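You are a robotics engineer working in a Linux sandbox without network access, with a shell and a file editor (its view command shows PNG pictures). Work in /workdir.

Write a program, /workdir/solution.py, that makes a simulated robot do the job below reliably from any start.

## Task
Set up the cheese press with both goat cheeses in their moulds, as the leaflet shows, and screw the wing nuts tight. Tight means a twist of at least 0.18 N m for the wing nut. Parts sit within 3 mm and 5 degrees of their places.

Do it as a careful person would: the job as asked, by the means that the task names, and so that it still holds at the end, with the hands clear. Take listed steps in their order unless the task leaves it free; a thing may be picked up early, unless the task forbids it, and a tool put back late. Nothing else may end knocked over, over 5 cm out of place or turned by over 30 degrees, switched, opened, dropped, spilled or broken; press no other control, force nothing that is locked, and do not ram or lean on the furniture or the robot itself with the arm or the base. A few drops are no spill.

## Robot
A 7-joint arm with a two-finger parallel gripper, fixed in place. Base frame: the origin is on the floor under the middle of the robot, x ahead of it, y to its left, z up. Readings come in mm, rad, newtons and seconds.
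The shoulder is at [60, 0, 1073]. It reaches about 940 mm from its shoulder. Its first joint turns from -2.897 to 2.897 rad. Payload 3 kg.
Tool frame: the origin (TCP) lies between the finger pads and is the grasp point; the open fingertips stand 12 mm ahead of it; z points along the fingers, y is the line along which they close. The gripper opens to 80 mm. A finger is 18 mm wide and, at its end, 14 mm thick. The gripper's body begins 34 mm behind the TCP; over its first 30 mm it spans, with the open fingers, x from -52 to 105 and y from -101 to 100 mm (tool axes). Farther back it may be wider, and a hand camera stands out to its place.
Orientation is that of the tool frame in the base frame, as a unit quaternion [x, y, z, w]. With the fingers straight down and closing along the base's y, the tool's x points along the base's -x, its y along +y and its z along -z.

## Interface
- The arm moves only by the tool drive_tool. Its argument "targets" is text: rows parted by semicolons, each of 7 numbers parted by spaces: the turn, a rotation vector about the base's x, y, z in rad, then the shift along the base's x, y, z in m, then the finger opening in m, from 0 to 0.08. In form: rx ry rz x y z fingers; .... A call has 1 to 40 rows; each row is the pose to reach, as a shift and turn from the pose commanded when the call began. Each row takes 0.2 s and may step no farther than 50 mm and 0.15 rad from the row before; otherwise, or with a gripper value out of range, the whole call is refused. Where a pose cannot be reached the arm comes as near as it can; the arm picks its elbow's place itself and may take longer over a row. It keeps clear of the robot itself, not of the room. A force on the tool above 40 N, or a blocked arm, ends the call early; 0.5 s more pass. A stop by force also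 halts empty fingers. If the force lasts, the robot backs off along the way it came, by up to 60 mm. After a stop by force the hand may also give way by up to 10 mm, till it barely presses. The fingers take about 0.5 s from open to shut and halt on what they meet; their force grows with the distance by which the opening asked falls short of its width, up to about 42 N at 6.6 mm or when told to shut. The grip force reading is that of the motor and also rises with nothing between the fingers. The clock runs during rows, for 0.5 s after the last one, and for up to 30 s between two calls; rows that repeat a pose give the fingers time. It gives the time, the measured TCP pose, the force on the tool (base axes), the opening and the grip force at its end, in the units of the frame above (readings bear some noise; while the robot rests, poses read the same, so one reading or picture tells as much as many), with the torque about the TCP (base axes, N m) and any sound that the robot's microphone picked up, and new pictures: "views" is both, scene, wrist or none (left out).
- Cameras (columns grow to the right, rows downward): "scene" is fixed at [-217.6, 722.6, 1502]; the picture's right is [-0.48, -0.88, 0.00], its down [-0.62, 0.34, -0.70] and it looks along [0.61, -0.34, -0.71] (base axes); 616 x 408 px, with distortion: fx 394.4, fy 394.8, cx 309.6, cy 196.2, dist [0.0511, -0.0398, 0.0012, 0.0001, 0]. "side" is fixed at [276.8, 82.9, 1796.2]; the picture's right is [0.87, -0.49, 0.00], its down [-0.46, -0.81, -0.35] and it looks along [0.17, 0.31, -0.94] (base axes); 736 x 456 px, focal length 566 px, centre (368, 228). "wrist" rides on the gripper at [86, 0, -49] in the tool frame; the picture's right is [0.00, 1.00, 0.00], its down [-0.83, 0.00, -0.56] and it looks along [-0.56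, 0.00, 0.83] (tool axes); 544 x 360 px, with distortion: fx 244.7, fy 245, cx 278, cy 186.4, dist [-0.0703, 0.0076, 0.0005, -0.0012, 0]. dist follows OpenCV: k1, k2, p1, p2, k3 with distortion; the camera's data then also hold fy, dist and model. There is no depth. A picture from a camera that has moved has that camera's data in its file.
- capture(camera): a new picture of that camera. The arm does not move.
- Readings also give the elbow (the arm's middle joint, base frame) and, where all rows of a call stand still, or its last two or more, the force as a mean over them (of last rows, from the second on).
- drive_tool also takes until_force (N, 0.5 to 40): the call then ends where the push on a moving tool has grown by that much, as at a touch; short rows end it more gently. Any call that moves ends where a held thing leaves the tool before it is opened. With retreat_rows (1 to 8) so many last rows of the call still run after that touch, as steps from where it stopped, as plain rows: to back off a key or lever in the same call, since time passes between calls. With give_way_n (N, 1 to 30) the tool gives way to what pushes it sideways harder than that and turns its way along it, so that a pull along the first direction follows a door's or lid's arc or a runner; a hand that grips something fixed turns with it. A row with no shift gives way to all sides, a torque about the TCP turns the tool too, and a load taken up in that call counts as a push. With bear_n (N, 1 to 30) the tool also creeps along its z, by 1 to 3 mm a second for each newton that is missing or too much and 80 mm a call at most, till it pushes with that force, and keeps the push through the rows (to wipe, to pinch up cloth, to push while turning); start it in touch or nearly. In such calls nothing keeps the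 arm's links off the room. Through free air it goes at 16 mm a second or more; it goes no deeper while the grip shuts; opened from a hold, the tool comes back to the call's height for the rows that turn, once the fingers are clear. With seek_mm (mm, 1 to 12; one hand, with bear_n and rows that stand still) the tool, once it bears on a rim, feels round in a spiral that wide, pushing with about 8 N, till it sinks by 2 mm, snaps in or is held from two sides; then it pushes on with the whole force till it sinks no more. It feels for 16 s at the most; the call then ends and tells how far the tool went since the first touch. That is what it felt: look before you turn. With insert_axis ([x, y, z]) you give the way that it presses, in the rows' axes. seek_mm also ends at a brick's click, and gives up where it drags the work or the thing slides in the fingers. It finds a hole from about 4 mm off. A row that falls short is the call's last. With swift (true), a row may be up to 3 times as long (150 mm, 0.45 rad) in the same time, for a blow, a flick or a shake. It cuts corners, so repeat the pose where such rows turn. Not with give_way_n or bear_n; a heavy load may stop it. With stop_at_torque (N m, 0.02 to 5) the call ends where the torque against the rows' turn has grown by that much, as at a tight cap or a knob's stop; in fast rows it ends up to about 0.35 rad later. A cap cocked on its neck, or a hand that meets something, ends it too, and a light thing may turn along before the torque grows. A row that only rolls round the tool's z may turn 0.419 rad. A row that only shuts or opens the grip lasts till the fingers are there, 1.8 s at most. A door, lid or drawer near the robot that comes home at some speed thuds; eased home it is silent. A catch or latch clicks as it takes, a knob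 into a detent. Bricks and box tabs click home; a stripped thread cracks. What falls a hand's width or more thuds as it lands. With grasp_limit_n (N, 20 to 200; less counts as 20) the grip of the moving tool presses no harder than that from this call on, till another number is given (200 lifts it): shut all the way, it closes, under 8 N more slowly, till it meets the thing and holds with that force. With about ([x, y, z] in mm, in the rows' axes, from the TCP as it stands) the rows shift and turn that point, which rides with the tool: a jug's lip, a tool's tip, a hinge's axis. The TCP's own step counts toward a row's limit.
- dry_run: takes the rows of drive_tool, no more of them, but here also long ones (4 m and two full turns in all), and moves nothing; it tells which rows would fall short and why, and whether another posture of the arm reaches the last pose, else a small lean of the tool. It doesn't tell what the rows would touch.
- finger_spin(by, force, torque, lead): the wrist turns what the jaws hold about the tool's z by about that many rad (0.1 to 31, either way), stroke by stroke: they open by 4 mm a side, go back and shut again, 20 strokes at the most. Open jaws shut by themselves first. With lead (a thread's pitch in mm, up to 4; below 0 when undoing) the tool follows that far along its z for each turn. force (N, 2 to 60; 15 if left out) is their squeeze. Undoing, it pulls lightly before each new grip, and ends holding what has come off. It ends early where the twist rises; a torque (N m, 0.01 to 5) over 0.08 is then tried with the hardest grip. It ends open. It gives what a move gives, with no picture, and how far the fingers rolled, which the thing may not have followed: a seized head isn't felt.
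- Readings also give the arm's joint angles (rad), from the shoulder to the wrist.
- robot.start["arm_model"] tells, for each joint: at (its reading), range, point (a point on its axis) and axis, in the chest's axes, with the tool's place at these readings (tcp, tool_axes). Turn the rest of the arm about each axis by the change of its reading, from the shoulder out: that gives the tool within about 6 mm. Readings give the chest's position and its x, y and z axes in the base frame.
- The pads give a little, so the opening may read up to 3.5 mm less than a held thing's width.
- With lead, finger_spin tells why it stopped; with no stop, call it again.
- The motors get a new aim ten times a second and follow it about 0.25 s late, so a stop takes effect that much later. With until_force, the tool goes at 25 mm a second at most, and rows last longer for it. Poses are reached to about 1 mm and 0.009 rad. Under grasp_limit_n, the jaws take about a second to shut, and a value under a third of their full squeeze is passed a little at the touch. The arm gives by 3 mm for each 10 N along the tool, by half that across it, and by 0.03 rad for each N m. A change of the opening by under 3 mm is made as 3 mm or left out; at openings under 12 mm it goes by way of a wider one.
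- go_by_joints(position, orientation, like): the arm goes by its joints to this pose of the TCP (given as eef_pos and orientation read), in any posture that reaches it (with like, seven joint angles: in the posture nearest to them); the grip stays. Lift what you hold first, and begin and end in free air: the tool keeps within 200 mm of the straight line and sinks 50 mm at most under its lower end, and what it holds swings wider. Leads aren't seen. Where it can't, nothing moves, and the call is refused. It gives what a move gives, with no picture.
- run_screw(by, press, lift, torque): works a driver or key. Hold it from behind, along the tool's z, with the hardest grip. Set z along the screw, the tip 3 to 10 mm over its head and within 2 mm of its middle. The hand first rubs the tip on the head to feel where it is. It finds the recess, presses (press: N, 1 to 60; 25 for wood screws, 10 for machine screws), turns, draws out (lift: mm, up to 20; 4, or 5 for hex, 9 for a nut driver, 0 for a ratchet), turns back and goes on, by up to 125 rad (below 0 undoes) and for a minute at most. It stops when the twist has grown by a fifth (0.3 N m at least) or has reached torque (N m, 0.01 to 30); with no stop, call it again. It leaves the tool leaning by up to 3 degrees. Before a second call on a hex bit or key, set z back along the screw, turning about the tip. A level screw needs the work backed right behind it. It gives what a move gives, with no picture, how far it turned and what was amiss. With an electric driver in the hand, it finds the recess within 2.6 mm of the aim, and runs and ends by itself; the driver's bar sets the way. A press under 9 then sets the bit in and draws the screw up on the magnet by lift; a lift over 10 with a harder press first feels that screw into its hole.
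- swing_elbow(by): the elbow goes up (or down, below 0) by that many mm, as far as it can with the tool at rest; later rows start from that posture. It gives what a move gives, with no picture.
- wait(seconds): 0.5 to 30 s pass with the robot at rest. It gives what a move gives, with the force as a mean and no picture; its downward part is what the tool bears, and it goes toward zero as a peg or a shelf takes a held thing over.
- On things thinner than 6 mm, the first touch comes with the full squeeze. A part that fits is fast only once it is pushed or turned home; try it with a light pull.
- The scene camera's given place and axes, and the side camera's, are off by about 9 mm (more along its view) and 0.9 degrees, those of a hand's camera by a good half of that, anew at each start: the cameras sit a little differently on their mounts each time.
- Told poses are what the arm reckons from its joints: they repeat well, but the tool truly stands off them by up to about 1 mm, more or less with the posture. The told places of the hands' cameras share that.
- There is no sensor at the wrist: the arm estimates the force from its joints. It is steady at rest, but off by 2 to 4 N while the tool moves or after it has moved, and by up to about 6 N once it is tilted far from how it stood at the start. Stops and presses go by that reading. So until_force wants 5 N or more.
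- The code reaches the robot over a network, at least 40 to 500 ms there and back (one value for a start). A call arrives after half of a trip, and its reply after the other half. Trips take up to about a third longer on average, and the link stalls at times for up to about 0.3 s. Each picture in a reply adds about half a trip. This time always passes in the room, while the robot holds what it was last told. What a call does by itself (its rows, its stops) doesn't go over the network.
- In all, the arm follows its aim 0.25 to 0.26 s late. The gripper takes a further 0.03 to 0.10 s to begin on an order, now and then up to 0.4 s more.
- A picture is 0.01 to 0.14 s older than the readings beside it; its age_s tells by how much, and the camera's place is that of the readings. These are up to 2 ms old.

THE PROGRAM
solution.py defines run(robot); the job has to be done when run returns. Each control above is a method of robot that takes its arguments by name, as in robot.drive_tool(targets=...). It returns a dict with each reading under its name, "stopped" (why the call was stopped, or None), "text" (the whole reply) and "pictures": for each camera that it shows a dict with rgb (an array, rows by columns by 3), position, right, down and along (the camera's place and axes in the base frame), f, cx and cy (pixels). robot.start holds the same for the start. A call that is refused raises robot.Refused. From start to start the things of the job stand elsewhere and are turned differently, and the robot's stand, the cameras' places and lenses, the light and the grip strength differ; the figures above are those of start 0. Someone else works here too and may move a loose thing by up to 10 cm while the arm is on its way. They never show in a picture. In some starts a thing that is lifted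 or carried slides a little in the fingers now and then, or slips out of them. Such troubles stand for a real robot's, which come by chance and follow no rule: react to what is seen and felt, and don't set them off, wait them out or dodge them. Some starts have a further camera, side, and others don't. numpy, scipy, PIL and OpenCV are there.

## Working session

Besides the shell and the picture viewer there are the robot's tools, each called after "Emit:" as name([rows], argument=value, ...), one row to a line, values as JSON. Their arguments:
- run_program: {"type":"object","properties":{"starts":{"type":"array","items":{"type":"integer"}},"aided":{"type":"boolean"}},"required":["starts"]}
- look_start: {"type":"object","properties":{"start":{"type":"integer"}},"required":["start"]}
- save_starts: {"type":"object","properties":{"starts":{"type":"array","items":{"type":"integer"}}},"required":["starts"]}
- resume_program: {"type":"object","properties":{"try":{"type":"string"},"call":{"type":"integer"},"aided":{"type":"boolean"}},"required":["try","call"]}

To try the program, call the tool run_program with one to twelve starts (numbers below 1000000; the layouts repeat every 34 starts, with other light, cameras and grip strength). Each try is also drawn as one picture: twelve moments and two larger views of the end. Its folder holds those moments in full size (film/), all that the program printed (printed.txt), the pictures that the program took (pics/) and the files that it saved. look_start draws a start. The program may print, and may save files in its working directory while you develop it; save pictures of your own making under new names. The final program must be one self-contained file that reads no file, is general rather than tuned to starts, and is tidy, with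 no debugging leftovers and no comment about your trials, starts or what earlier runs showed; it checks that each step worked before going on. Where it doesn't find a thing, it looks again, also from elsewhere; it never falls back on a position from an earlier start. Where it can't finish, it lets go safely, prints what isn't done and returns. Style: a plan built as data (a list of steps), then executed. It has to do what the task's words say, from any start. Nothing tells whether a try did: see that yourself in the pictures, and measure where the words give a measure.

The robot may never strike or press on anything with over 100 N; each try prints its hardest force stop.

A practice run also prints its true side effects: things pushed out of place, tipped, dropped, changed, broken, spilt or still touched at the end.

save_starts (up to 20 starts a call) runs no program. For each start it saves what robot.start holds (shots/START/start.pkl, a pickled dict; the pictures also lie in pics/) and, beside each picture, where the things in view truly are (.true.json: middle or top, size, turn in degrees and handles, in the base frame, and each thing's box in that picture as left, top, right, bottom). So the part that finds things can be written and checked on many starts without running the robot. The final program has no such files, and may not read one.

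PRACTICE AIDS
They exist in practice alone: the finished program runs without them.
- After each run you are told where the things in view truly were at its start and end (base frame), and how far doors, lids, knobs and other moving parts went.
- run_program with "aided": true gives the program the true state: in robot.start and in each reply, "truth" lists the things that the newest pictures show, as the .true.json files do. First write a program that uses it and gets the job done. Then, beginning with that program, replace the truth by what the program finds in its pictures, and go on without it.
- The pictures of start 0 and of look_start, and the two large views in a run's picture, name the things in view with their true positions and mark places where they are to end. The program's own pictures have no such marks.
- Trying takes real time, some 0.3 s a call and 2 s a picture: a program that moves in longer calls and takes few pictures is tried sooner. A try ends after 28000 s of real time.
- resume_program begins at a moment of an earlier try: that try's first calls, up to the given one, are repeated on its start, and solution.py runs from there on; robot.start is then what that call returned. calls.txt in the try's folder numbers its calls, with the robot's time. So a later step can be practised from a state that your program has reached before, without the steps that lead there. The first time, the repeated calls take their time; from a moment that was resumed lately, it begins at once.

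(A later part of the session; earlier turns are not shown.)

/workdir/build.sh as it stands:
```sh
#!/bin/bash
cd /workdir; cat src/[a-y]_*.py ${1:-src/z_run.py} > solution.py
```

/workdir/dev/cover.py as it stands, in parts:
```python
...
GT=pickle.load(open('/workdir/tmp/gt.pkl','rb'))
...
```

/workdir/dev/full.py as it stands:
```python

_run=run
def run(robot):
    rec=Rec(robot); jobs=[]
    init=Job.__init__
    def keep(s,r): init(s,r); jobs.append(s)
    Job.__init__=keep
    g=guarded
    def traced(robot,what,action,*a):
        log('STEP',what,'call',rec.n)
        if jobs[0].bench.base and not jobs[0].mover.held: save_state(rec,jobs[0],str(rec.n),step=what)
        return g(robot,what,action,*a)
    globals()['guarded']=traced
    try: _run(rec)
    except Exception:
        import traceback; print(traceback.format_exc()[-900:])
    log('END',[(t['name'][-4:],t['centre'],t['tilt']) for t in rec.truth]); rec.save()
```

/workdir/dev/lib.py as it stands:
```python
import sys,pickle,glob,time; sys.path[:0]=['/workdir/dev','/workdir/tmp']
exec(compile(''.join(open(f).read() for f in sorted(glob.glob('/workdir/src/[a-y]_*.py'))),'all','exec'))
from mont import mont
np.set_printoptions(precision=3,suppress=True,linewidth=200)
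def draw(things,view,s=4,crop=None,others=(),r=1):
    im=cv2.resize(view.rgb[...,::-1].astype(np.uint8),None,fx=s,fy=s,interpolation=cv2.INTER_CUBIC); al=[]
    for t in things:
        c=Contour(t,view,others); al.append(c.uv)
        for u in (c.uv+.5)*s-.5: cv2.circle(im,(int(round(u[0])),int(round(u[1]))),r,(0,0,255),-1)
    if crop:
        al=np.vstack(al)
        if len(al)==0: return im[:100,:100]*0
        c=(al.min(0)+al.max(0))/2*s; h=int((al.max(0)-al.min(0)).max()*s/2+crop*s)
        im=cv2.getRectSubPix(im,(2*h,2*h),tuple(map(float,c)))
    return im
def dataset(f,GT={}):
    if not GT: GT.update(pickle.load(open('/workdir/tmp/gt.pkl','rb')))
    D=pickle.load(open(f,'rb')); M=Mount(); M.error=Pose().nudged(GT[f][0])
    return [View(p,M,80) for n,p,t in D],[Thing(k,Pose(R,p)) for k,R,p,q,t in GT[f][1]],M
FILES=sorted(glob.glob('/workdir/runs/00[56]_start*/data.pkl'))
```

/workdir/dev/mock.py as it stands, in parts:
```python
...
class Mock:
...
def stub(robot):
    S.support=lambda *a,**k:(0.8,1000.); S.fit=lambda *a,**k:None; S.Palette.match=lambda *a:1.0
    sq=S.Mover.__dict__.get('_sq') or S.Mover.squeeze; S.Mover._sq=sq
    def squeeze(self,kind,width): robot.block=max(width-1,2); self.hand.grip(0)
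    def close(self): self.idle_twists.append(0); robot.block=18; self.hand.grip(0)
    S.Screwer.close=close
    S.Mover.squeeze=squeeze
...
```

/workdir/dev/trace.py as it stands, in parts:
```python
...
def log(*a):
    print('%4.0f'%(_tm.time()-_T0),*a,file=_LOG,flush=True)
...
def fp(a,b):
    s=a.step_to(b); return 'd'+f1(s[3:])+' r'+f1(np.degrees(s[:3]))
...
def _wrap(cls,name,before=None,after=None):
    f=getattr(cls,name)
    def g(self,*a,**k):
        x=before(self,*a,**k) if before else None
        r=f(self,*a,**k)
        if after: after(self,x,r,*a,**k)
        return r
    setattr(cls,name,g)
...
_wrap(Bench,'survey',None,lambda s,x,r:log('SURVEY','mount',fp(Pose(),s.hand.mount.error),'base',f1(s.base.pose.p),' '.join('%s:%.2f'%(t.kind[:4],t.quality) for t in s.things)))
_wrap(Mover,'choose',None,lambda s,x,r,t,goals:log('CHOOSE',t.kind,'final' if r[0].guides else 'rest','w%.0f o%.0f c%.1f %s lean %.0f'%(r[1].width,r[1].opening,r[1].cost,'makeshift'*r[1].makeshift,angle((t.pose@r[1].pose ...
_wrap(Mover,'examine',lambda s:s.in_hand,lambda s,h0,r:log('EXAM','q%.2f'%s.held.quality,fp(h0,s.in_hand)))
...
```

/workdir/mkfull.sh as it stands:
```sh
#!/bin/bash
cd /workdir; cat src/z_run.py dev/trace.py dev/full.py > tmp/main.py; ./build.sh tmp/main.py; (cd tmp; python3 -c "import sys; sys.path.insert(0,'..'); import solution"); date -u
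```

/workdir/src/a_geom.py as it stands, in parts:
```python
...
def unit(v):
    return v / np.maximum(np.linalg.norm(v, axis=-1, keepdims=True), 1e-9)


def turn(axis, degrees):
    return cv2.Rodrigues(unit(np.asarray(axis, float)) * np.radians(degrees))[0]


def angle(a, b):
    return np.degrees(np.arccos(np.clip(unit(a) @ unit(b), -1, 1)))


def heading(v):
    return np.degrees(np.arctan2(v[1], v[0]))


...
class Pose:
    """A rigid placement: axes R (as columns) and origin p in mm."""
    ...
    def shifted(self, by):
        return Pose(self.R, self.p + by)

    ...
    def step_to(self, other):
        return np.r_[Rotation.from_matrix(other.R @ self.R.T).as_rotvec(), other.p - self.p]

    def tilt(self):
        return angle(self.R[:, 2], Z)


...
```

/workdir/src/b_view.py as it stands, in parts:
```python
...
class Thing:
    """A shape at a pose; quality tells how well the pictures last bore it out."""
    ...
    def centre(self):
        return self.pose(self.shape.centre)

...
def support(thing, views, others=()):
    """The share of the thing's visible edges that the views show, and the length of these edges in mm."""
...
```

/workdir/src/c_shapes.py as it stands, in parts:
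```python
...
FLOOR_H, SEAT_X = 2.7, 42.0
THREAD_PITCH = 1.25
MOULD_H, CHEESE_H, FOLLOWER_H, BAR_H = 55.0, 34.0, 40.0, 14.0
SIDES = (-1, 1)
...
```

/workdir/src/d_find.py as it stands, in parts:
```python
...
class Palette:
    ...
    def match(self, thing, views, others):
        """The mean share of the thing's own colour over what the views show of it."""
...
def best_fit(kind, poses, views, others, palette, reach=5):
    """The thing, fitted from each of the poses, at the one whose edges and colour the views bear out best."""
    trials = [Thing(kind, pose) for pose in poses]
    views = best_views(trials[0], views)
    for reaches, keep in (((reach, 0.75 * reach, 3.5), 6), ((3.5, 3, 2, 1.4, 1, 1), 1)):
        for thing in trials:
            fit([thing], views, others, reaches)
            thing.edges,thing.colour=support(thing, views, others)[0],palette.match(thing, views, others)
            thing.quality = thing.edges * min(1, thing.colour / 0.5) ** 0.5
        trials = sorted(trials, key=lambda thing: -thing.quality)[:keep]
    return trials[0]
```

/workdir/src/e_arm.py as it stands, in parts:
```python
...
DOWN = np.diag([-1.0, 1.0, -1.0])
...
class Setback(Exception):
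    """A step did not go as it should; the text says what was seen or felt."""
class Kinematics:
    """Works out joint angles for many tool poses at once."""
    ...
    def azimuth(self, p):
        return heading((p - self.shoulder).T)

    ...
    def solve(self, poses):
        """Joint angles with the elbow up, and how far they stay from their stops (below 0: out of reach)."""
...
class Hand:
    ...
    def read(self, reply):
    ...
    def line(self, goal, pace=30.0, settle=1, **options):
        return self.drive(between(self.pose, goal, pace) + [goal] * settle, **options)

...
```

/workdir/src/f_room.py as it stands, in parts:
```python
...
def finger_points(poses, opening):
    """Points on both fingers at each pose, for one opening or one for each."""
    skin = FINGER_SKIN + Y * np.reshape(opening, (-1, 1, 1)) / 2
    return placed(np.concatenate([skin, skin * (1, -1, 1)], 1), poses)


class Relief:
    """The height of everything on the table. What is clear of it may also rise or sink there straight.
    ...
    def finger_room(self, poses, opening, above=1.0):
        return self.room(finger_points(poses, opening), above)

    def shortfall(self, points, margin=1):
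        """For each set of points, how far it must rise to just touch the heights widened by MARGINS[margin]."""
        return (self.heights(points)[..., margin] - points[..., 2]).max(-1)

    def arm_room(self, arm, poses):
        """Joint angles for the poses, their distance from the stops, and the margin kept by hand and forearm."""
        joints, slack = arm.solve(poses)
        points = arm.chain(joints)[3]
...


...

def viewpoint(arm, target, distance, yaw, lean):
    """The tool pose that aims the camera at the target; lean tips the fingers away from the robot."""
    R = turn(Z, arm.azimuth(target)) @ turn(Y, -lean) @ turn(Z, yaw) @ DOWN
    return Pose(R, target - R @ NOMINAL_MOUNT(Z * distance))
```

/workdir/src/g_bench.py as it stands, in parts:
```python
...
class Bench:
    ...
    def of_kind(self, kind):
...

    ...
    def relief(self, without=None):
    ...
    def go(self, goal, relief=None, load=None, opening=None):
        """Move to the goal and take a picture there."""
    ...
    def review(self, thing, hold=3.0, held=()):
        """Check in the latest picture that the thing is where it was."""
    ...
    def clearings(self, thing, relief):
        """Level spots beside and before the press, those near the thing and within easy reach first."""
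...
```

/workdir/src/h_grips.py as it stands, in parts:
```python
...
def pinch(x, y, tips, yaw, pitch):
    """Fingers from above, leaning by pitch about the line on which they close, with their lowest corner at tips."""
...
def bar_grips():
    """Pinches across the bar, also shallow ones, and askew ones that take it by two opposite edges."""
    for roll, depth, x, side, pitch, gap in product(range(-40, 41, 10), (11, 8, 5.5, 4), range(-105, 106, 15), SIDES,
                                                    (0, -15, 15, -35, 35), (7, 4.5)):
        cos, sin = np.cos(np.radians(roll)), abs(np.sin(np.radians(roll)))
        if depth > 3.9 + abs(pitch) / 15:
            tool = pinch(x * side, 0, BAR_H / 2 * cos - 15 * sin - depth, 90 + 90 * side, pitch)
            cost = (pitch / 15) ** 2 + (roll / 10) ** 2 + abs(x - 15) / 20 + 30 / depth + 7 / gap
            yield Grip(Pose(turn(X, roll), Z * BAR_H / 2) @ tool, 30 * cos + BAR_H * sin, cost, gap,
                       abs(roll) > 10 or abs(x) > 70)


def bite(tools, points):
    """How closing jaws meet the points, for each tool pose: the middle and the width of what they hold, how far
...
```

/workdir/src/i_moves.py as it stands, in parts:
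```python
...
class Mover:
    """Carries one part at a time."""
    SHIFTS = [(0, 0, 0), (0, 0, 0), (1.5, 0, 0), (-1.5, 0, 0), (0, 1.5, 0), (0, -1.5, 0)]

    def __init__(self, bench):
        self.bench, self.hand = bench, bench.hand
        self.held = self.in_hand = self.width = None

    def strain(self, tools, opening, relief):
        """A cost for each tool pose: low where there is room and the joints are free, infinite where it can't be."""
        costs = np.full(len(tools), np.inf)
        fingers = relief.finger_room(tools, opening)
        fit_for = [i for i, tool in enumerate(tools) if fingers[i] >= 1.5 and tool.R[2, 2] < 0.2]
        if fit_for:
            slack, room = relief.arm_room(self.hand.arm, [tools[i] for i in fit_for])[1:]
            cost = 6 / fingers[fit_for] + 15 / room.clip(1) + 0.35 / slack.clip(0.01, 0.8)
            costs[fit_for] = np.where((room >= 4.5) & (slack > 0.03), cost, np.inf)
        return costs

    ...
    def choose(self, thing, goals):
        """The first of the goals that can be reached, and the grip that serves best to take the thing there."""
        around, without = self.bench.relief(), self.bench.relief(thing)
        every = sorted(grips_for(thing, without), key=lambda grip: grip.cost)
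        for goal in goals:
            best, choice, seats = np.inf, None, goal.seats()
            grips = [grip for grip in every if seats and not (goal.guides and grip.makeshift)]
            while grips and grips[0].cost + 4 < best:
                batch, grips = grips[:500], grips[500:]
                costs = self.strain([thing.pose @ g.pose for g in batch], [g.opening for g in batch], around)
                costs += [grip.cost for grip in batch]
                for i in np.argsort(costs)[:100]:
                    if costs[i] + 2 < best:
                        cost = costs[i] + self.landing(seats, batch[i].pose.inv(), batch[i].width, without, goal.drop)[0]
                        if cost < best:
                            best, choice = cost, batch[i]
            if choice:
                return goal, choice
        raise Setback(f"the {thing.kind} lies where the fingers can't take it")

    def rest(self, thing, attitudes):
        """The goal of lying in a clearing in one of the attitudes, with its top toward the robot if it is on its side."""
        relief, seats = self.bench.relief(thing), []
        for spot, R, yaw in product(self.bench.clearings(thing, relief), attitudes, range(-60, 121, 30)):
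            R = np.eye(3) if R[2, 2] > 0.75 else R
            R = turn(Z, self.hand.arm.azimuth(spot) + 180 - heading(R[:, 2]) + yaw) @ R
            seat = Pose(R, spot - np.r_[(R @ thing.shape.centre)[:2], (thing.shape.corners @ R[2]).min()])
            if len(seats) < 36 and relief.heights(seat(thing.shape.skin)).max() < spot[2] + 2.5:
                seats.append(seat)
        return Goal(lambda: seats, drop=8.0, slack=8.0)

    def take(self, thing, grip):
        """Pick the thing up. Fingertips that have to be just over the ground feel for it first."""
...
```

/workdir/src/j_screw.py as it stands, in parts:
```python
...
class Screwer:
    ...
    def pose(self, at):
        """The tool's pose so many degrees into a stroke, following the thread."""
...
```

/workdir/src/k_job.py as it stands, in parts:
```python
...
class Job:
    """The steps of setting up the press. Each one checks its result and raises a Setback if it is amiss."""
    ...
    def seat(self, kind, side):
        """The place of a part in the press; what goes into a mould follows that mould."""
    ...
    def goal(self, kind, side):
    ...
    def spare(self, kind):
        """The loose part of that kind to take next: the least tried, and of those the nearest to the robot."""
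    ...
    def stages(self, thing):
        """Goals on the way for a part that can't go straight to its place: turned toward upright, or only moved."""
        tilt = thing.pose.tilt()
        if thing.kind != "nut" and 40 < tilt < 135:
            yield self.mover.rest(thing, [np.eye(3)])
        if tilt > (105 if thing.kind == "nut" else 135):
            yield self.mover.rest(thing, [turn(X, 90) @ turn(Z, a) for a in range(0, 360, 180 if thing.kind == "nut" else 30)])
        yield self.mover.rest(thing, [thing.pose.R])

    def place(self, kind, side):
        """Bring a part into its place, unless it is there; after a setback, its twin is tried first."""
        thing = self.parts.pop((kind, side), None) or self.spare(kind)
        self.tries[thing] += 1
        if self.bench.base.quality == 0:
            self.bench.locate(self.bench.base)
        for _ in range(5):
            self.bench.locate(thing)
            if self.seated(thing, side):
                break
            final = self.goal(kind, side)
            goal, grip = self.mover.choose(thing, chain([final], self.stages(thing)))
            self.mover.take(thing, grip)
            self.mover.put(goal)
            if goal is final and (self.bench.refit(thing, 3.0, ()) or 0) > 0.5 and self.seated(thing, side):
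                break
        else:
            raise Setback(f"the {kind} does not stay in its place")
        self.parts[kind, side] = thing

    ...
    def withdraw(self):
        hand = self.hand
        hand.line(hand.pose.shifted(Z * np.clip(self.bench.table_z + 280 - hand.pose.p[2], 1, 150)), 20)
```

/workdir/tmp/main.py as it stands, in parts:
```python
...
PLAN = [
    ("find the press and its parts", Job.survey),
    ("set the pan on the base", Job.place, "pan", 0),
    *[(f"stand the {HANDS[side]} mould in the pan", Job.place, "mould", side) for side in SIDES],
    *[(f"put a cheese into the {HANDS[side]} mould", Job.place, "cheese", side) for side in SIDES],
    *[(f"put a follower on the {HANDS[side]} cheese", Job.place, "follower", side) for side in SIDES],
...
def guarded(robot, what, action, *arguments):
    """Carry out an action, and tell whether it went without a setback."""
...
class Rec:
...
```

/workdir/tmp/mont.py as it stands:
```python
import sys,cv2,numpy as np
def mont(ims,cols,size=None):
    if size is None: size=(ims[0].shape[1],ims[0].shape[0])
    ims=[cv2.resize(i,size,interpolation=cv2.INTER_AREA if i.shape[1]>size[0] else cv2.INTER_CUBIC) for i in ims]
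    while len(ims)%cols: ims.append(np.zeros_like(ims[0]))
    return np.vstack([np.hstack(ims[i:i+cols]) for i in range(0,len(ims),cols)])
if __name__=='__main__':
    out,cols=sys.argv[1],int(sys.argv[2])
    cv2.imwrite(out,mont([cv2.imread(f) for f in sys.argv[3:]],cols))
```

View /workdir/tmp/v.png

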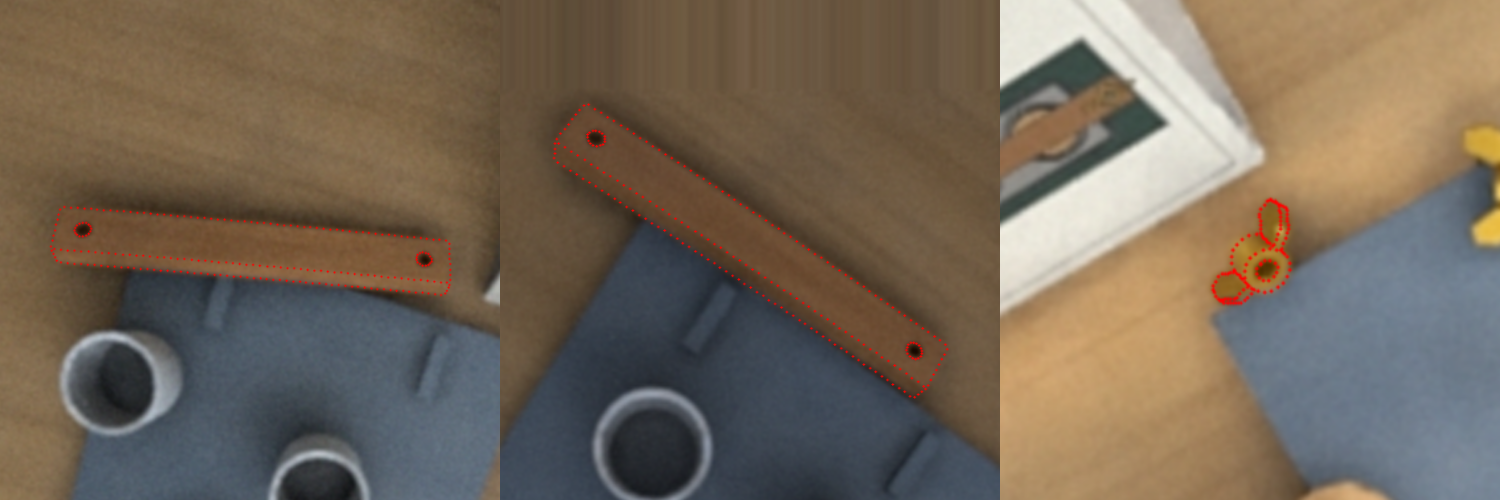

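```bash
cd /workdir && cat > tmp/p2.py <<'E'
import sys; sys.path.insert(0,'/workdir/dev')
from lib import *
for n in (33,11):
    f=[f for f in FILES if f.endswith(f'start{n}/data.pkl')][0]
    V,T,M=dataset(f); arm=Kinematics(pickle.load(open(f'shots/{n}/start.pkl','rb')))
    T=[t for t in T if t.kind not in('mould','pan','cheese','follower')]
    bar=[t for t in T if t.kind=='bar'][0]; rel=Relief(T,740); wo=Relief([t for t in T if t is not bar],740)
    print(n,[(t.kind,t.pose.p.round(0),round(heading(t.pose.R[:,0]))) for t in T if t.kind in('mould board','leaflet','bar','base')])
    ways=list(product(range(-60,61,5),range(-105,106,15),range(-45,46,5),(-1,1)))
    tools=[]
    for roll,x,pitch,side in ways:
        tools.append(bar.pose@Pose(turn(X,roll),Z*7)@pinch(x*side,0,-3,90+90*side,pitch))
    slack=arm.solve(tools)[1]; ok=np.flatnonzero(slack>0.03); print('reach',len(ok))
    rows=[]
    for i in ok:
        roll,x,pitch,side=ways[i]; c,s=np.cos(np.radians(roll)),abs(np.sin(np.radians(roll)))
        w=30*c+14*s; t=tools[i]
        # back off along the tool until the fingers clear the ground
        for back in np.arange(-10,20,0.5):
            tt=t@Pose(p=-Z*back)
            if wo.shortfall(np.concatenate([finger_points([tt],w+g) for g in (0,8)],1))[0]<-1: break
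        depth=(7*c-15*s)-(-3+back)
        j,sl,room=rel.arm_room(arm,[tt])
        rows.append((roll,x*side,pitch,side,depth,sl[0],room[0],angle(tt.R[:,2],-Z)))
    rows=np.array(rows); g=rows[(rows[:,5]>0.03)&(rows[:,6]>=3)]
    print(len(g)); print(g[np.argsort(-g[:,4]+abs(g[:,0])/10+abs(g[:,2])/10)][:14].round(2))
    g=rows[(rows[:,5]>0.03)]; print(g[np.argsort(-g[:,4])][:6].round(2))
E
python3 tmp/p2.py
```

```text
33 [('base', array([553., 373., 741.]), -53), ('bar', array([424., 740., 752.]), 147), ('mould board', array([372., 613., 740.]), -46), ('leaflet', array([686., 501., 743.]), -45)]
reach 2070
1045
[[-40.    90.    20.     1.     8.72   0.05   6.    25.51]
 [-45.   105.     0.    -1.     6.84   0.16  12.    17.1 ]
 [-45.   105.     0.     1.     6.84   0.16  12.    17.1 ]
 [-45.   105.    -5.    -1.     6.84   0.24  12.    18.54]
 [-45.   105.     5.     1.     6.84   0.23  12.    18.54]
 [-45.   105.    10.     1.     7.34   0.27  12.    21.07]
 [-45.   105.   -10.    -1.     7.34   0.27   6.    21.07]
 [-45.   105.    15.     1.     7.34   0.29   9.    24.34]
 [-45.   105.    20.     1.     7.34   0.29   4.5   28.09]
 [-45.    90.    10.     1.     6.34   0.33  12.    21.07]
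 [-45.    90.    20.     1.     7.34   0.32   4.5   28.09]
 [-45.    90.    15.     1.     6.84   0.33   9.    24.34]
 [-45.    90.   -10.    -1.     6.34   0.33   6.    21.07]
 [-50.   105.    -5.     1.     4.01   0.06   9.    21.97]]
[[-40.    90.   -25.    -1.     8.72   0.05  -1.    29.99]
 [-40.    90.    20.     1.     8.72   0.05   6.    25.51]
 [-40.    90.   -15.    -1.     8.72   0.04   0.    21.24]
 [-40.    90.   -20.    -1.     8.72   0.07  -1.    25.51]
 [-45.   105.   -15.    -1.     7.34   0.29  -1.    24.34]
 [-45.   105.   -10.    -1.     7.34   0.27   6.    21.07]]
11 [('base', array([581.,  70., 740.]), -86), ('bar', array([779., 424., 744.]), 92), ('mould board', array([642., 355., 739.]), -90), ('leaflet', array([799.,  47., 743.]), -92)]
reach 2566
921
[[ -15.   -105.     -5.     -1.      5.88    0.14    9.      6.26]
 [ -15.   -105.      5.      1.      5.88    0.14    9.      6.26]
 [ -15.    -90.    -10.     -1.      5.88    0.15   12.     10.75]
 [ -15.   -105.    -10.     -1.      5.88    0.27    4.5    10.75]
 [ -15.   -105.     10.      1.      5.88    0.26    4.5    10.75]
 [ -15.    -90.     10.      1.      5.88    0.15   12.     10.75]
 [ -15.    -75.    -15.     -1.      5.88    0.16   12.     15.55]
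 [ -15.    -90.    -15.     -1.      5.88    0.27    3.     15.55]
 [ -15.    -90.     15.      1.      5.88    0.27    3.     15.55]
 [ -15.    -60.    -20.     -1.      6.38    0.14   12.     20.44]
 [ -15.    -75.     15.      1.      5.88    0.16   12.     15.55]
 [ -15.    -60.     20.      1.      6.38    0.15   12.     20.44]
 [ -15.    -60.     25.      1.      6.38    0.24    6.     25.38]
 [ -15.    -45.     25.      1.      6.38    0.12   12.     25.38]]
[[-10.   -60.    45.     1.     9.29   0.17  -1.    45.78]
 [-10.   -75.    45.     1.     9.29   0.24  -1.    45.78]
 [-10.   -45.   -45.    -1.     9.29   0.04  -1.    45.78]
 [-10.   -45.    45.     1.     9.29   0.04  -1.    45.78]
 [-10.   -60.   -45.    -1.     9.29   0.17  -1.    45.78]
 [-10.   -75.   -45.    -1.     9.29   0.24  -1.    45.78]]
```

```bash
cd /workdir && cat > tmp/p3.py <<'E'
import sys; sys.path.insert(0,'/workdir/dev')
from lib import *
n=8
f=[f for f in FILES if f.endswith(f'start{n}/data.pkl')][0]
V,T,M=dataset(f); arm=Kinematics(pickle.load(open(f'shots/{n}/start.pkl','rb')))
T=[t for t in T if t.kind not in('mould','pan','cheese','follower','bar')]
nut=[t for t in T if t.kind=='nut' and t.pose.tilt()>120][0]; around=Relief(T,740); relief=Relief([t for t in T if t is not nut],740)
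print(n,[(t.kind,t.pose.p.round(0),round(heading(t.pose.R[:,0]))) for t in T], arm.azimuth(nut.centre()))
points, wings = nut.pose(nut.shape.points), heading(nut.pose.R[:, 0])
for roll in (0,-10,10,-20,20,-30,30):
    ways = [(yaw, along, lift, pitch) for yaw in range(0, 360, 10) for along in range(-16, 17, 4) for lift in (0, 7, 12) for pitch in range(-40,41,5)]
    tools = [pinch(*(nut.centre() + turn(Z, wings + yaw) @ X * along)[:2], points[:, 2].min() + lift, wings + yaw, pitch)@Pose(turn(X,roll)) for yaw, along, lift, pitch in ways]
    middles, widths, holds, _ = bite(tools, points)
    keep = np.flatnonzero(holds > 2)
    tools = [tools[i] @ Pose(p=Y * middles[i]) for i in keep]
    R=[];TT=[]
    for gap in (6.0, 3.0):
        swept = np.concatenate([finger_points(tools, widths[keep] + 2 * g) for g in (0, gap / 2, gap)], 1)
        raised = [tool.shifted(Z * rise) for tool, rise in zip(tools, (relief.shortfall(swept) + 1.2).clip(0))]
        for i, tool, _, width, hold, cost in zip(keep, raised, *bite(raised, points)):
            yaw, al, lift, pitch = ways[i]
            if hold > min(2 + 0.07 * abs(pitch), 3.2) and width > widths[i] - 2:
                R.append((yaw,al,lift,pitch,gap,width,hold,cost+8/hold)); TT.append(tool)
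    R=np.array(R); j,sl,room=around.arm_room(arm,TT); fr=around.finger_room(TT,R[:,5]+2*R[:,4])
    R=np.c_[R,sl,room,fr]; g=R[(sl>0.03)&(room>=3)&(fr>=1.5)]
    print('roll',roll,len(R),(sl>0.03).sum(),len(g)); print(g[np.argsort(g[:,7]+15/g[:,9])][:4].round(2))
E
python3 tmp/p3.py
```

```text
8 [('base', array([536., 363., 739.]), -44), ('nut', array([793., 337., 755.]), 161), ('nut', array([855., 247., 755.]), -160), ('mould board', array([378., 599., 738.]), -45), ('curd board', array([754., 209., 738.]), -45), ('leaflet', array([687., 502., 741.]), -45)] 25.116048636827568
roll 0 256 24 4
[[ 50.    -4.     7.    25.     6.    25.94   3.34   5.     0.27   9.     1.5 ]
 [ 50.    -4.     7.    25.     3.    25.94   3.34   5.     0.27   9.     1.5 ]
 [230.     4.     7.   -25.     6.    25.94   3.34   5.     0.58   6.     1.5 ]
 [230.     4.     7.   -25.     3.    25.94   3.34   5.     0.58   6.     1.5 ]]
roll -10 119 17 0
[]
roll 10 119 17 0
[]Traceback (most recent call last):
  File "/workdir/tmp/p3.py", line 24, in <module>
    R=np.array(R); j,sl,room=around.arm_room(arm,TT); fr=around.finger_room(TT,R[:,5]+2*R[:,4])
                             ~~~~~~~~~~~~~~~^^^^^^^^
  File "all", line 808, in arm_room
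  File "all", line 633, in solve
  File "all", line 623, in azimuth
ValueError: operands could not be broadcast together with shapes (0,) (3,) 
```

```bash
cd /workdir && cp -r src tmp/src_019 && python3 - <<'E'
import re
def sub(f,a,b):
    s=open(f).read(); assert s.count(a)==1,(f,a,s.count(a)); open(f,'w').write(s.replace(a,b))
sub('src/h_grips.py','''product(range(-40, 41, 10), (11, 8, 5.5, 4), range(-105, 106, 15), SIDES,
                                                    (0, -15, 15, -35, 35), (7, 4.5)):''','''product(range(-50, 51, 5), (11, 8, 5.5, 4), range(-105, 106, 15), SIDES,
                                                    (0, -10, 10, -20, 20, -35, 35), (7, 4.5)):''')
sub('src/h_grips.py','depth > 3.9 + abs(pitch) / 15','depth > 3.9 + abs(pitch) / 14')
sub('src/i_moves.py','''        """The first of the goals that can be reached, and the grip that serves best to take the thing there."""''','''        """The first of the goals that can be reached, if any, and the grip that serves best to take the thing there."""''')
sub('src/i_moves.py','''        raise Setback(f"the {thing.kind} lies where the fingers can't take it")
''','''        return None, None

    def shove(self, thing):
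        """Push a part that the fingers can't take a little way along the ground, toward a clearing."""
        hand, bench = self.hand, self.bench
        around, without = bench.relief(), bench.relief(thing)
        points, centre = thing.pose(thing.shape.skin), thing.centre()
        toward = unit(bench.clearings(thing, without)[0] - centre)
        pushes, steps = [], np.arange(0, self.SHOVE + 1, 10)
        for way in (turn(Z, bearing) @ X for bearing in range(0, 360, 10)):
            if without.shortfall(points + way * steps[:, None, None], 0).max() < 4:
                in_line = points[np.abs((points - centre) @ np.cross(Z, way)) < 14]
                behind = centre + way * (((in_line - centre) @ way).min(initial=0) - 22)
                for yaw, lean in product(range(-90, 181, 15), (0, 15, 30, 45)):
                    R = leaning(hand.arm, centre, yaw, lean)
                    tool = Pose(R, behind - 12 * R[:, 2])
                    rise = without.shortfall(finger_points([tool.shifted(way * step) for step in steps], 0)).max() + 3
                    if centre[2] + rise < points[:, 2].max() - 5:
                        pushes.append((tool.shifted(Z * rise), way, rise / 3 - 6 * way @ toward))
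        costs = (self.strain([tool for tool, _, _ in pushes], 0, around) + [cost for _, _, cost in pushes]
                 + self.strain([tool.shifted(way * self.SHOVE) for tool, way, _ in pushes], 0, without))
        if costs.min(initial=np.inf) == np.inf:
            raise Setback(f"the {thing.kind} lies where the fingers can't take it")
        tool, way, _ = pushes[costs.argmin()]
        print(f"Pushing the {thing.kind} to where it can be taken.")
        bench.go(Pose(tool.R, (*tool.p[:2], points[:, 2].max() + 35)), around, opening=0.0)
        bench.review(thing)
        if not hand.line(tool, 8, until_force=8):
            hand.line(tool.shifted(way * self.SHOVE), 5, until_force=8)
        thing.pose = thing.pose.shifted(way * max((hand.pose.p - tool.p) @ way - 10, 0))
        hand.line(hand.pose.shifted(-way * 4), settle=0)
        hand.line(hand.pose.shifted(Z * 45), 12)
''')
sub('src/i_moves.py','''(0, 1.5, 0), (0, -1.5, 0)]
''','''(0, 1.5, 0), (0, -1.5, 0)]
    SHOVE = 60.0
''')
sub('src/i_moves.py','''        costs = np.full(len(tools), np.inf)
        fingers = relief.finger_room(tools, opening)''','''        costs = np.full(len(tools), np.inf)
        fingers = relief.finger_room(tools, opening) if tools else []''')
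sub('src/f_room.py','''def viewpoint(arm, target, distance, yaw, lean):
    """The tool pose that aims the camera at the target; lean tips the fingers away from the robot."""
    R = turn(Z, arm.azimuth(target)) @ turn(Y, -lean) @ turn(Z, yaw) @ DOWN
''','''def leaning(arm, target, yaw, lean):
    """The tool's axes over the target, with the fingers tipped away from the robot by lean."""
    return turn(Z, arm.azimuth(target)) @ turn(Y, -lean) @ turn(Z, yaw) @ DOWN


def viewpoint(arm, target, distance, yaw, lean):
    """The tool pose that aims the camera at the target."""
    R = leaning(arm, target, yaw, lean)
''')
sub('src/k_job.py','''            self.mover.take(thing, grip)
''','''            if goal is None:
                self.mover.shove(thing)
                continue
            self.mover.take(thing, grip)
''')
sub('src/k_job.py','for _ in range(5):\n            self.bench.locate','for _ in range(6):\n            self.bench.locate')
sub('src/k_job.py','''        if tilt > (105 if thing.kind == "nut" else 135):
            yield self.mover.rest(thing, [turn(X, 90) @ turn(Z, a) for a in range(0, 360, 180 if thing.kind == "nut" else 30)])
''','''        if thing.kind != "nut" and tilt > 135:
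            yield self.mover.rest(thing, [turn(X, 90) @ turn(Z, a) for a in range(0, 360, 30)])
        if thing.kind == "nut" and tilt > 40:
            yield self.mover.rest(thing, [turn(X, 90) @ turn(Z, a + roll) for a in (0, 180) for roll in (-NUT_ROLL, NUT_ROLL)])
''')
sub('src/k_job.py','np.clip(self.bench.table_z + 280 - hand.pose.p[2], 1, 150)','np.clip(self.bench.table_z + 220 - hand.pose.p[2], 1, 100)')
sub('src/c_shapes.py','THREAD_PITCH = 1.25\n','THREAD_PITCH, NUT_ROLL = 1.25, 17.8\n')
sub('src/d_find.py','''            thing.edges,thing.colour=support(thing, views, others)[0],palette.match(thing, views, others)
            thing.quality = thing.edges * min(1, thing.colour / 0.5) ** 0.5
''','''            thing.quality = support(thing, views, others)[0] * min(1, palette.match(thing, views, others) / 0.5) ** 0.5
''')
sub('dev/trace.py',"""log('CHOOSE',t.kind,'final'""","""log('NOCHOICE',t.kind) if r[0] is None else log('CHOOSE',t.kind,'final'""")
open('dev/trace.py','a').write('''
_wrap(Bench,'go',None,lambda s,x,r,goal,*a,**k:log('SHORT',fp(s.hand.pose,goal)) if np.linalg.norm(s.hand.pose.p-goal.p)>2.5 or np.linalg.norm(s.hand.pose.step_to(goal)[:3])>0.025 else None)
''')
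E
./mkfull.sh && time ./cover.sh
```

```text
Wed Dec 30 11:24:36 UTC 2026
4 t 614 cpu 33 pan:2 mou:0 mou:1 che:2 che:20 fol:0 fol:0 bar:6(w31 o45 c4.0) nut:5(w46 o66 c1.9) nut:rest:25(w13 o33 c2.3) nut:0(w45 o65 c4.9)
6 t 681 cpu 52 pan:14 mou:0 mou:0 che:1 che:0 fol:10 fol:39 bar:6(w31 o45 c4.0) nut:rest:15(w45 o65 c3.5) nut:35(w46 o66 c3.7) nut:5(w46 o66 c2.1) nut:35(w46 o66 c3.7)
     Trying to set a wing nut on the left rod: there is no clear way for the hand.
11 t 639 cpu 42 pan:1 mou:0 mou:0 che:0 che:0 fol:1 fol:20 bar:rest:11(w33 o47 c12.9) bar:0(w30 o44 c3.7) nut:5(w46 o66 c2.6) nut:0(w46 o66 c1.8)
13 t 569 cpu 34 pan:2 mou:0 mou:0 che:1 che:1 fol:0 fol:0 bar:6(w31 o45 c4.0) nut:0(w46 o66 c1.8) nut:5(w46 o66 c2.1)
18 t 629 cpu 39 pan:1 mou:1 mou:0 che:0 che:1 fol:0 fol:1 bar:1(w30 o44 c3.7) nut:rest:0(w22 o42 c4.5) nut:0(w45 o65 c4.8) nut:0(w46 o66 c1.9)
19 t 653 cpu 44 pan:1 mou:0 mou:0 che:0 che:0 fol:0 fol:16 bar:1(w30 o44 c3.7) nut:rest:15(w13 o33 c2.2) nut:0(w45 o65 c4.7) nut:rest:45(w15 o35 c5.9) nut:0(w45 o65 c4.6)
20 t 621 cpu 37 pan:5 mou:0 mou:0 che:0 che:1 fol:1 fol:9 bar:8(w31 o45 c4.4) nut:rest:5(w36 o56 c4.0) nut:0(w45 o65 c4.6) nut:0(w45 o65 c3.9)
26 t 652 cpu 48 pan:6 mou:0 mou:0 che:0 che:1 fol:1 fol:6 bar:6(w31 o45 c4.0) nut:rest:5(w13 o33 c2.2) nut:0(w45 o65 c4.7) nut:rest:25(w13 o33 c2.3) nut:0(w45 o65 c4.7)
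29 t 623 cpu 37 pan:8 mou:1 mou:14 che:9 che:17 fol:1 fol:1 bar:1(w30 o44 c8.5) nut:rest:0(w12 o32 c2.6) nut:0(w45 o65 c4.5) nut:5(w44 o64 c5.8)
31 t 608 cpu 34 pan:10 mou:0 mou:0 che:1 che:1 fol:0 fol:1 bar:1(w30 o44 c3.7) nut:5(w46 o66 c1.9) nut:5(w46 o66 c1.9)
33 t 329 cpu 119 pan:1 mou:0 mou:0 che:0 che:1 fol:0 fol:18
     Pushing the bar to where it can be taken.
     Trying to lay the bar over the rods: the bar lies where the fingers can't take it.
7 t 578 cpu 32 pan:1 mou:0 mou:0 che:1 che:7 fol:13 fol:1 bar:6(w31 o45 c4.0) nut:5(w46 o66 c2.0) nut:0(w46 o66 c4.9)
8 t 435 cpu 66 pan:6 mou:0 mou:16 che:0 che:1 fol:1 fol:10 bar:7(w31 o45 c4.0) nut:rest:15(w13 o33 c2.8) nut:0(w45 o65 c4.7)
     Pushing the nut to where it can be taken.
     Trying to set a wing nut on the left rod: the nut lies where the fingers can't take it.
     Trying to set a wing nut on the right rod: the nut lies where the fingers can't take it.
9 t 635 cpu 41 pan:1 mou:0 mou:0 che:1 che:1 fol:0 fol:1 bar:rest:15(w33 o47 c12.7) bar:0(w30 o44 c3.7) nut:rest:0(w14 o34 c2.1) nut:0(w45 o65 c4.6) nut:5(w45 o65 c5.2)
real	6m17.441s
user	9m54.689s
sys	0m29.654s
```

```bash
cd /workdir && python3 - <<'E'
def sub(f,a,b):
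    s=open(f).read(); assert s.count(a)==1,(f,a,s.count(a)); open(f,'w').write(s.replace(a,b))
sub('src/i_moves.py','''            R = np.eye(3) if R[2, 2] > 0.75 else R
''','')
sub('src/k_job.py','''        if thing.kind != "nut" and 40 < tilt < 135:
''','''        if tilt < (40 if thing.kind == "nut" else 135):
''')
E
cat > dev/dbg.py <<'E'
# run one kind's placing on the mock, all earlier parts already in the press
import sys; sys.path.insert(0,'/workdir/dev')
from cover import *
def setup(n,kind):
    f=[f for f in GT if f.endswith(f'start{n}/data.pkl')][0]
    robot=Mock(pickle.load(open(f'/workdir/shots/{n}/start.pkl','rb'))); stub(robot); job=S.Job(S.Rec(robot)); b=job.bench
    for k,R,p,*_ in GT[f][1]:
        t=S.Thing(k,Pose(R,p)); t.quality=.8; b.things.append(t)
    b.base=b.of_kind('base')[0]; b.hand.line(b.hand.pose.shifted(Z*90))
    for what,a,*args in S.PLAN[1:]:
        if args[0]==kind: break
        t=job.spare(args[0]); t.pose=job.seat(*args); job.parts[tuple(args)]=t
    return job
if __name__=='__main__':
    S._LOG=sys.stdout; _l=S.log; S.log=lambda *a:None if str(a[0])[0]=='#' or a[0] in('REFIT','EXAM') else _l(*a)
    job=setup(int(sys.argv[1]),sys.argv[2])
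    for side in ([0] if sys.argv[2] in('bar','pan') else (-1,1)):
        S.guarded(job.hand.robot,'place',job.place,sys.argv[2],side) or S.guarded(job.hand.robot,'rec',job.mover.recover)
E
./mkfull.sh; export OMP_NUM_THREADS=1; (python3 dev/dbg.py 33 bar > tmp/c1.txt 2>&1 & python3 dev/dbg.py 8 nut > tmp/c2.txt 2>&1; wait); cat tmp/c1.txt tmp/c2.txt | cut -c1-150
```

```text
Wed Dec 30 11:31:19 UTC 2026
   1 INSPECT bar True q0.80 [425.9 743.0 758.6] d[0.0 0.0 0.0] r[0.0 0.0 0.0] tilt 28 roll 3 
  11 CHOOSE bar rest w32 o41 c28.5 makeshift lean 26
  11 LETGO gap -6.0 lean 26
  12 INSPECT bar True q0.80 [329.3 617.2 766.6] d[0.0 0.0 0.0] r[0.0 0.0 0.0] tilt 28 roll 3 
  15 CHOOSE bar final w32 o46 c5.8  lean 18
  15 LETGO gap -6.0 lean 10
  15 SEATED bar 0 True q0.80 [0.0 0.0 0.0] tilt 0.0
   1 INSPECT nut True q0.80 [796.4 345.3 746.7] d[0.0 0.0 0.0] r[0.0 0.0 0.0] tilt 133 roll -1 
   3 NOCHOICE nut
Pushing the nut to where it can be taken.
   5 INSPECT nut True q0.80 [834.7 313.2 746.7] d[0.0 0.0 0.0] r[0.0 0.0 0.0] tilt 133 roll -1 
   8 NOCHOICE nut
Pushing the nut to where it can be taken.
   9 INSPECT nut True q0.80 [878.0 288.2 746.7] d[0.0 0.0 0.0] r[0.0 0.0 0.0] tilt 133 roll -1 
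  12 NOCHOICE nut
Pushing the nut to where it can be taken.
  13 INSPECT nut True q0.80 [845.9 326.5 746.7] d[0.0 0.0 0.0] r[0.0 0.0 0.0] tilt 133 roll -1 
  17 NOCHOICE nut
  18 SETBACK the nut lies where the fingers can't take it
Trying to place: the nut lies where the fingers can't take it.
  18 INSPECT nut True q0.80 [850.5 258.3 754.6] d[0.0 0.0 0.0] r[0.0 0.0 0.0] tilt 91 roll -16 
  21 CHOOSE nut rest w13 o33 c2.8 makeshift lean 15
  21 LETGO gap -6.0 lean 17
  22 INSPECT nut True q0.80 [708.4 196.3 755.4] d[0.0 0.0 0.0] r[0.0 0.0 0.0] tilt 90 roll -18 
  25 CHOOSE nut final w45 o65 c4.7  lean 0
  26 LETGO gap -0.0 lean 90
  26 SEATED nut 1 True q0.80 [-0.0 -0.0 0.0] tilt 0.2
```

```bash
cd /workdir && python3 - <<'E'
s=open('src/i_moves.py').read()
a=s.index('    def shove('); b=s.index('        costs = (self.strain([tool for tool, _, _ in pushes]')
s=s[:a]+'''    def shove(self, thing):
        """Push a part that the fingers can't take a little way along the ground, to where they have most room."""
        hand, bench = self.hand, self.bench
        around, without = bench.relief(), bench.relief(thing)
        points, centre = thing.pose(thing.shape.skin), thing.centre()
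        pushes, steps = [], np.arange(0, self.SHOVE + 1, 10)
        for way in (turn(Z, bearing) @ X for bearing in range(0, 360, 10)):
            if without.shortfall(points + way * steps[:, None, None], 0).max() > 4:
                continue
            pinches = [pinch(*(centre + way * (self.SHOVE - 10))[:2], points[:, 2].min() + 4, yaw, pitch)
                       for yaw in range(0, 360, 20) for pitch in range(-45, 46, 15)]
            ease = np.sqrt(np.isfinite(self.strain(pinches, 40, without)).mean())
            in_line = points[np.abs((points - centre) @ np.cross(Z, way)) < 14]
            behind = centre + way * (((in_line - centre) @ way).min(initial=0) - 22)
            for yaw, lean in product(range(-90, 181, 15), (0, 15, 30, 45)):
                R = leaning(hand.arm, centre, yaw, lean)
                tool = Pose(R, behind - 12 * R[:, 2])
                rise = without.shortfall(finger_points([tool.shifted(way * step) for step in steps], 0)).max() + 3
                if centre[2] + rise < points[:, 2].max() - 5:
                    pushes.append((tool.shifted(Z * rise), way, rise / 3 - 60 * ease))
'''+s[b:]
open('src/i_moves.py','w').write(s)
E
./mkfull.sh; export OMP_NUM_THREADS=1; (python3 dev/dbg.py 6 nut > tmp/c1.txt 2>&1 & python3 dev/dbg.py 8 nut > tmp/c2.txt 2>&1; wait); cat tmp/c1.txt tmp/c2.txt | cut -c1-150
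```

```text
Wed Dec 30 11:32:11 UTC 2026
   1 INSPECT nut True q0.80 [722.6 258.1 750.6] d[0.0 0.0 0.0] r[0.0 0.0 0.0] tilt 134 roll -1 
   3 CHOOSE nut rest w45 o65 c3.5 makeshift lean 15
   4 LETGO gap -5.4 lean 15
   5 INSPECT nut True q0.80 [757.9 115.3 758.0] d[0.0 0.0 0.0] r[0.0 0.0 0.0] tilt 134 roll -1 
   8 CHOOSE nut final w46 o66 c3.7  lean 35
  10 SETBACK there is no clear way for the hand
Trying to place: there is no clear way for the hand.
  11 LETGO gap -6.0 lean 35
  12 INSPECT nut True q0.80 [801.4 299.2 758.0] d[0.0 0.0 0.0] r[0.0 0.0 0.0] tilt 89 roll -1 
  14 CHOOSE nut final w46 o66 c2.1  lean 5
  15 LETGO gap -0.0 lean 94
  15 SEATED nut 1 True q0.80 [0.0 -0.0 0.0] tilt 0.2
   1 INSPECT nut True q0.80 [796.4 345.3 746.7] d[0.0 0.0 0.0] r[0.0 0.0 0.0] tilt 133 roll -1 
   3 NOCHOICE nut
Pushing the nut to where it can be taken.
   5 INSPECT nut True q0.80 [764.2 383.6 746.7] d[0.0 0.0 0.0] r[0.0 0.0 0.0] tilt 133 roll -1 
   8 CHOOSE nut rest w45 o65 c4.7 makeshift lean 5
   9 LETGO gap -6.0 lean 5
   9 INSPECT nut True q0.80 [708.4 196.3 755.9] d[0.0 0.0 0.0] r[0.0 0.0 0.0] tilt 133 roll -1 
  13 CHOOSE nut rest w46 o66 c3.1  lean 15
  14 LETGO gap 2.0 lean 32
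  14 INSPECT nut True q0.80 [708.4 196.3 755.4] d[0.0 0.0 0.0] r[0.0 0.0 0.0] tilt 90 roll -18 
  17 CHOOSE nut final w45 o65 c4.7  lean 0
  17 LETGO gap -0.0 lean 90
  17 SEATED nut -1 True q0.80 [0.0 0.0 0.0] tilt 0.2
  19 INSPECT nut True q0.80 [850.5 258.3 754.6] d[0.0 0.0 0.0] r[0.0 0.0 0.0] tilt 91 roll -16 
  22 CHOOSE nut rest w13 o33 c2.8 makeshift lean 15
  22 LETGO gap -6.0 lean 17
  23 INSPECT nut True q0.80 [708.4 196.3 755.4] d[0.0 0.0 0.0] r[0.0 0.0 0.0] tilt 90 roll -18 
  25 CHOOSE nut final w45 o65 c4.7  lean 0
  26 LETGO gap -0.0 lean 90
  26 SEATED nut 1 True q0.80 [-0.0 -0.0 0.0] tilt 0.2
```

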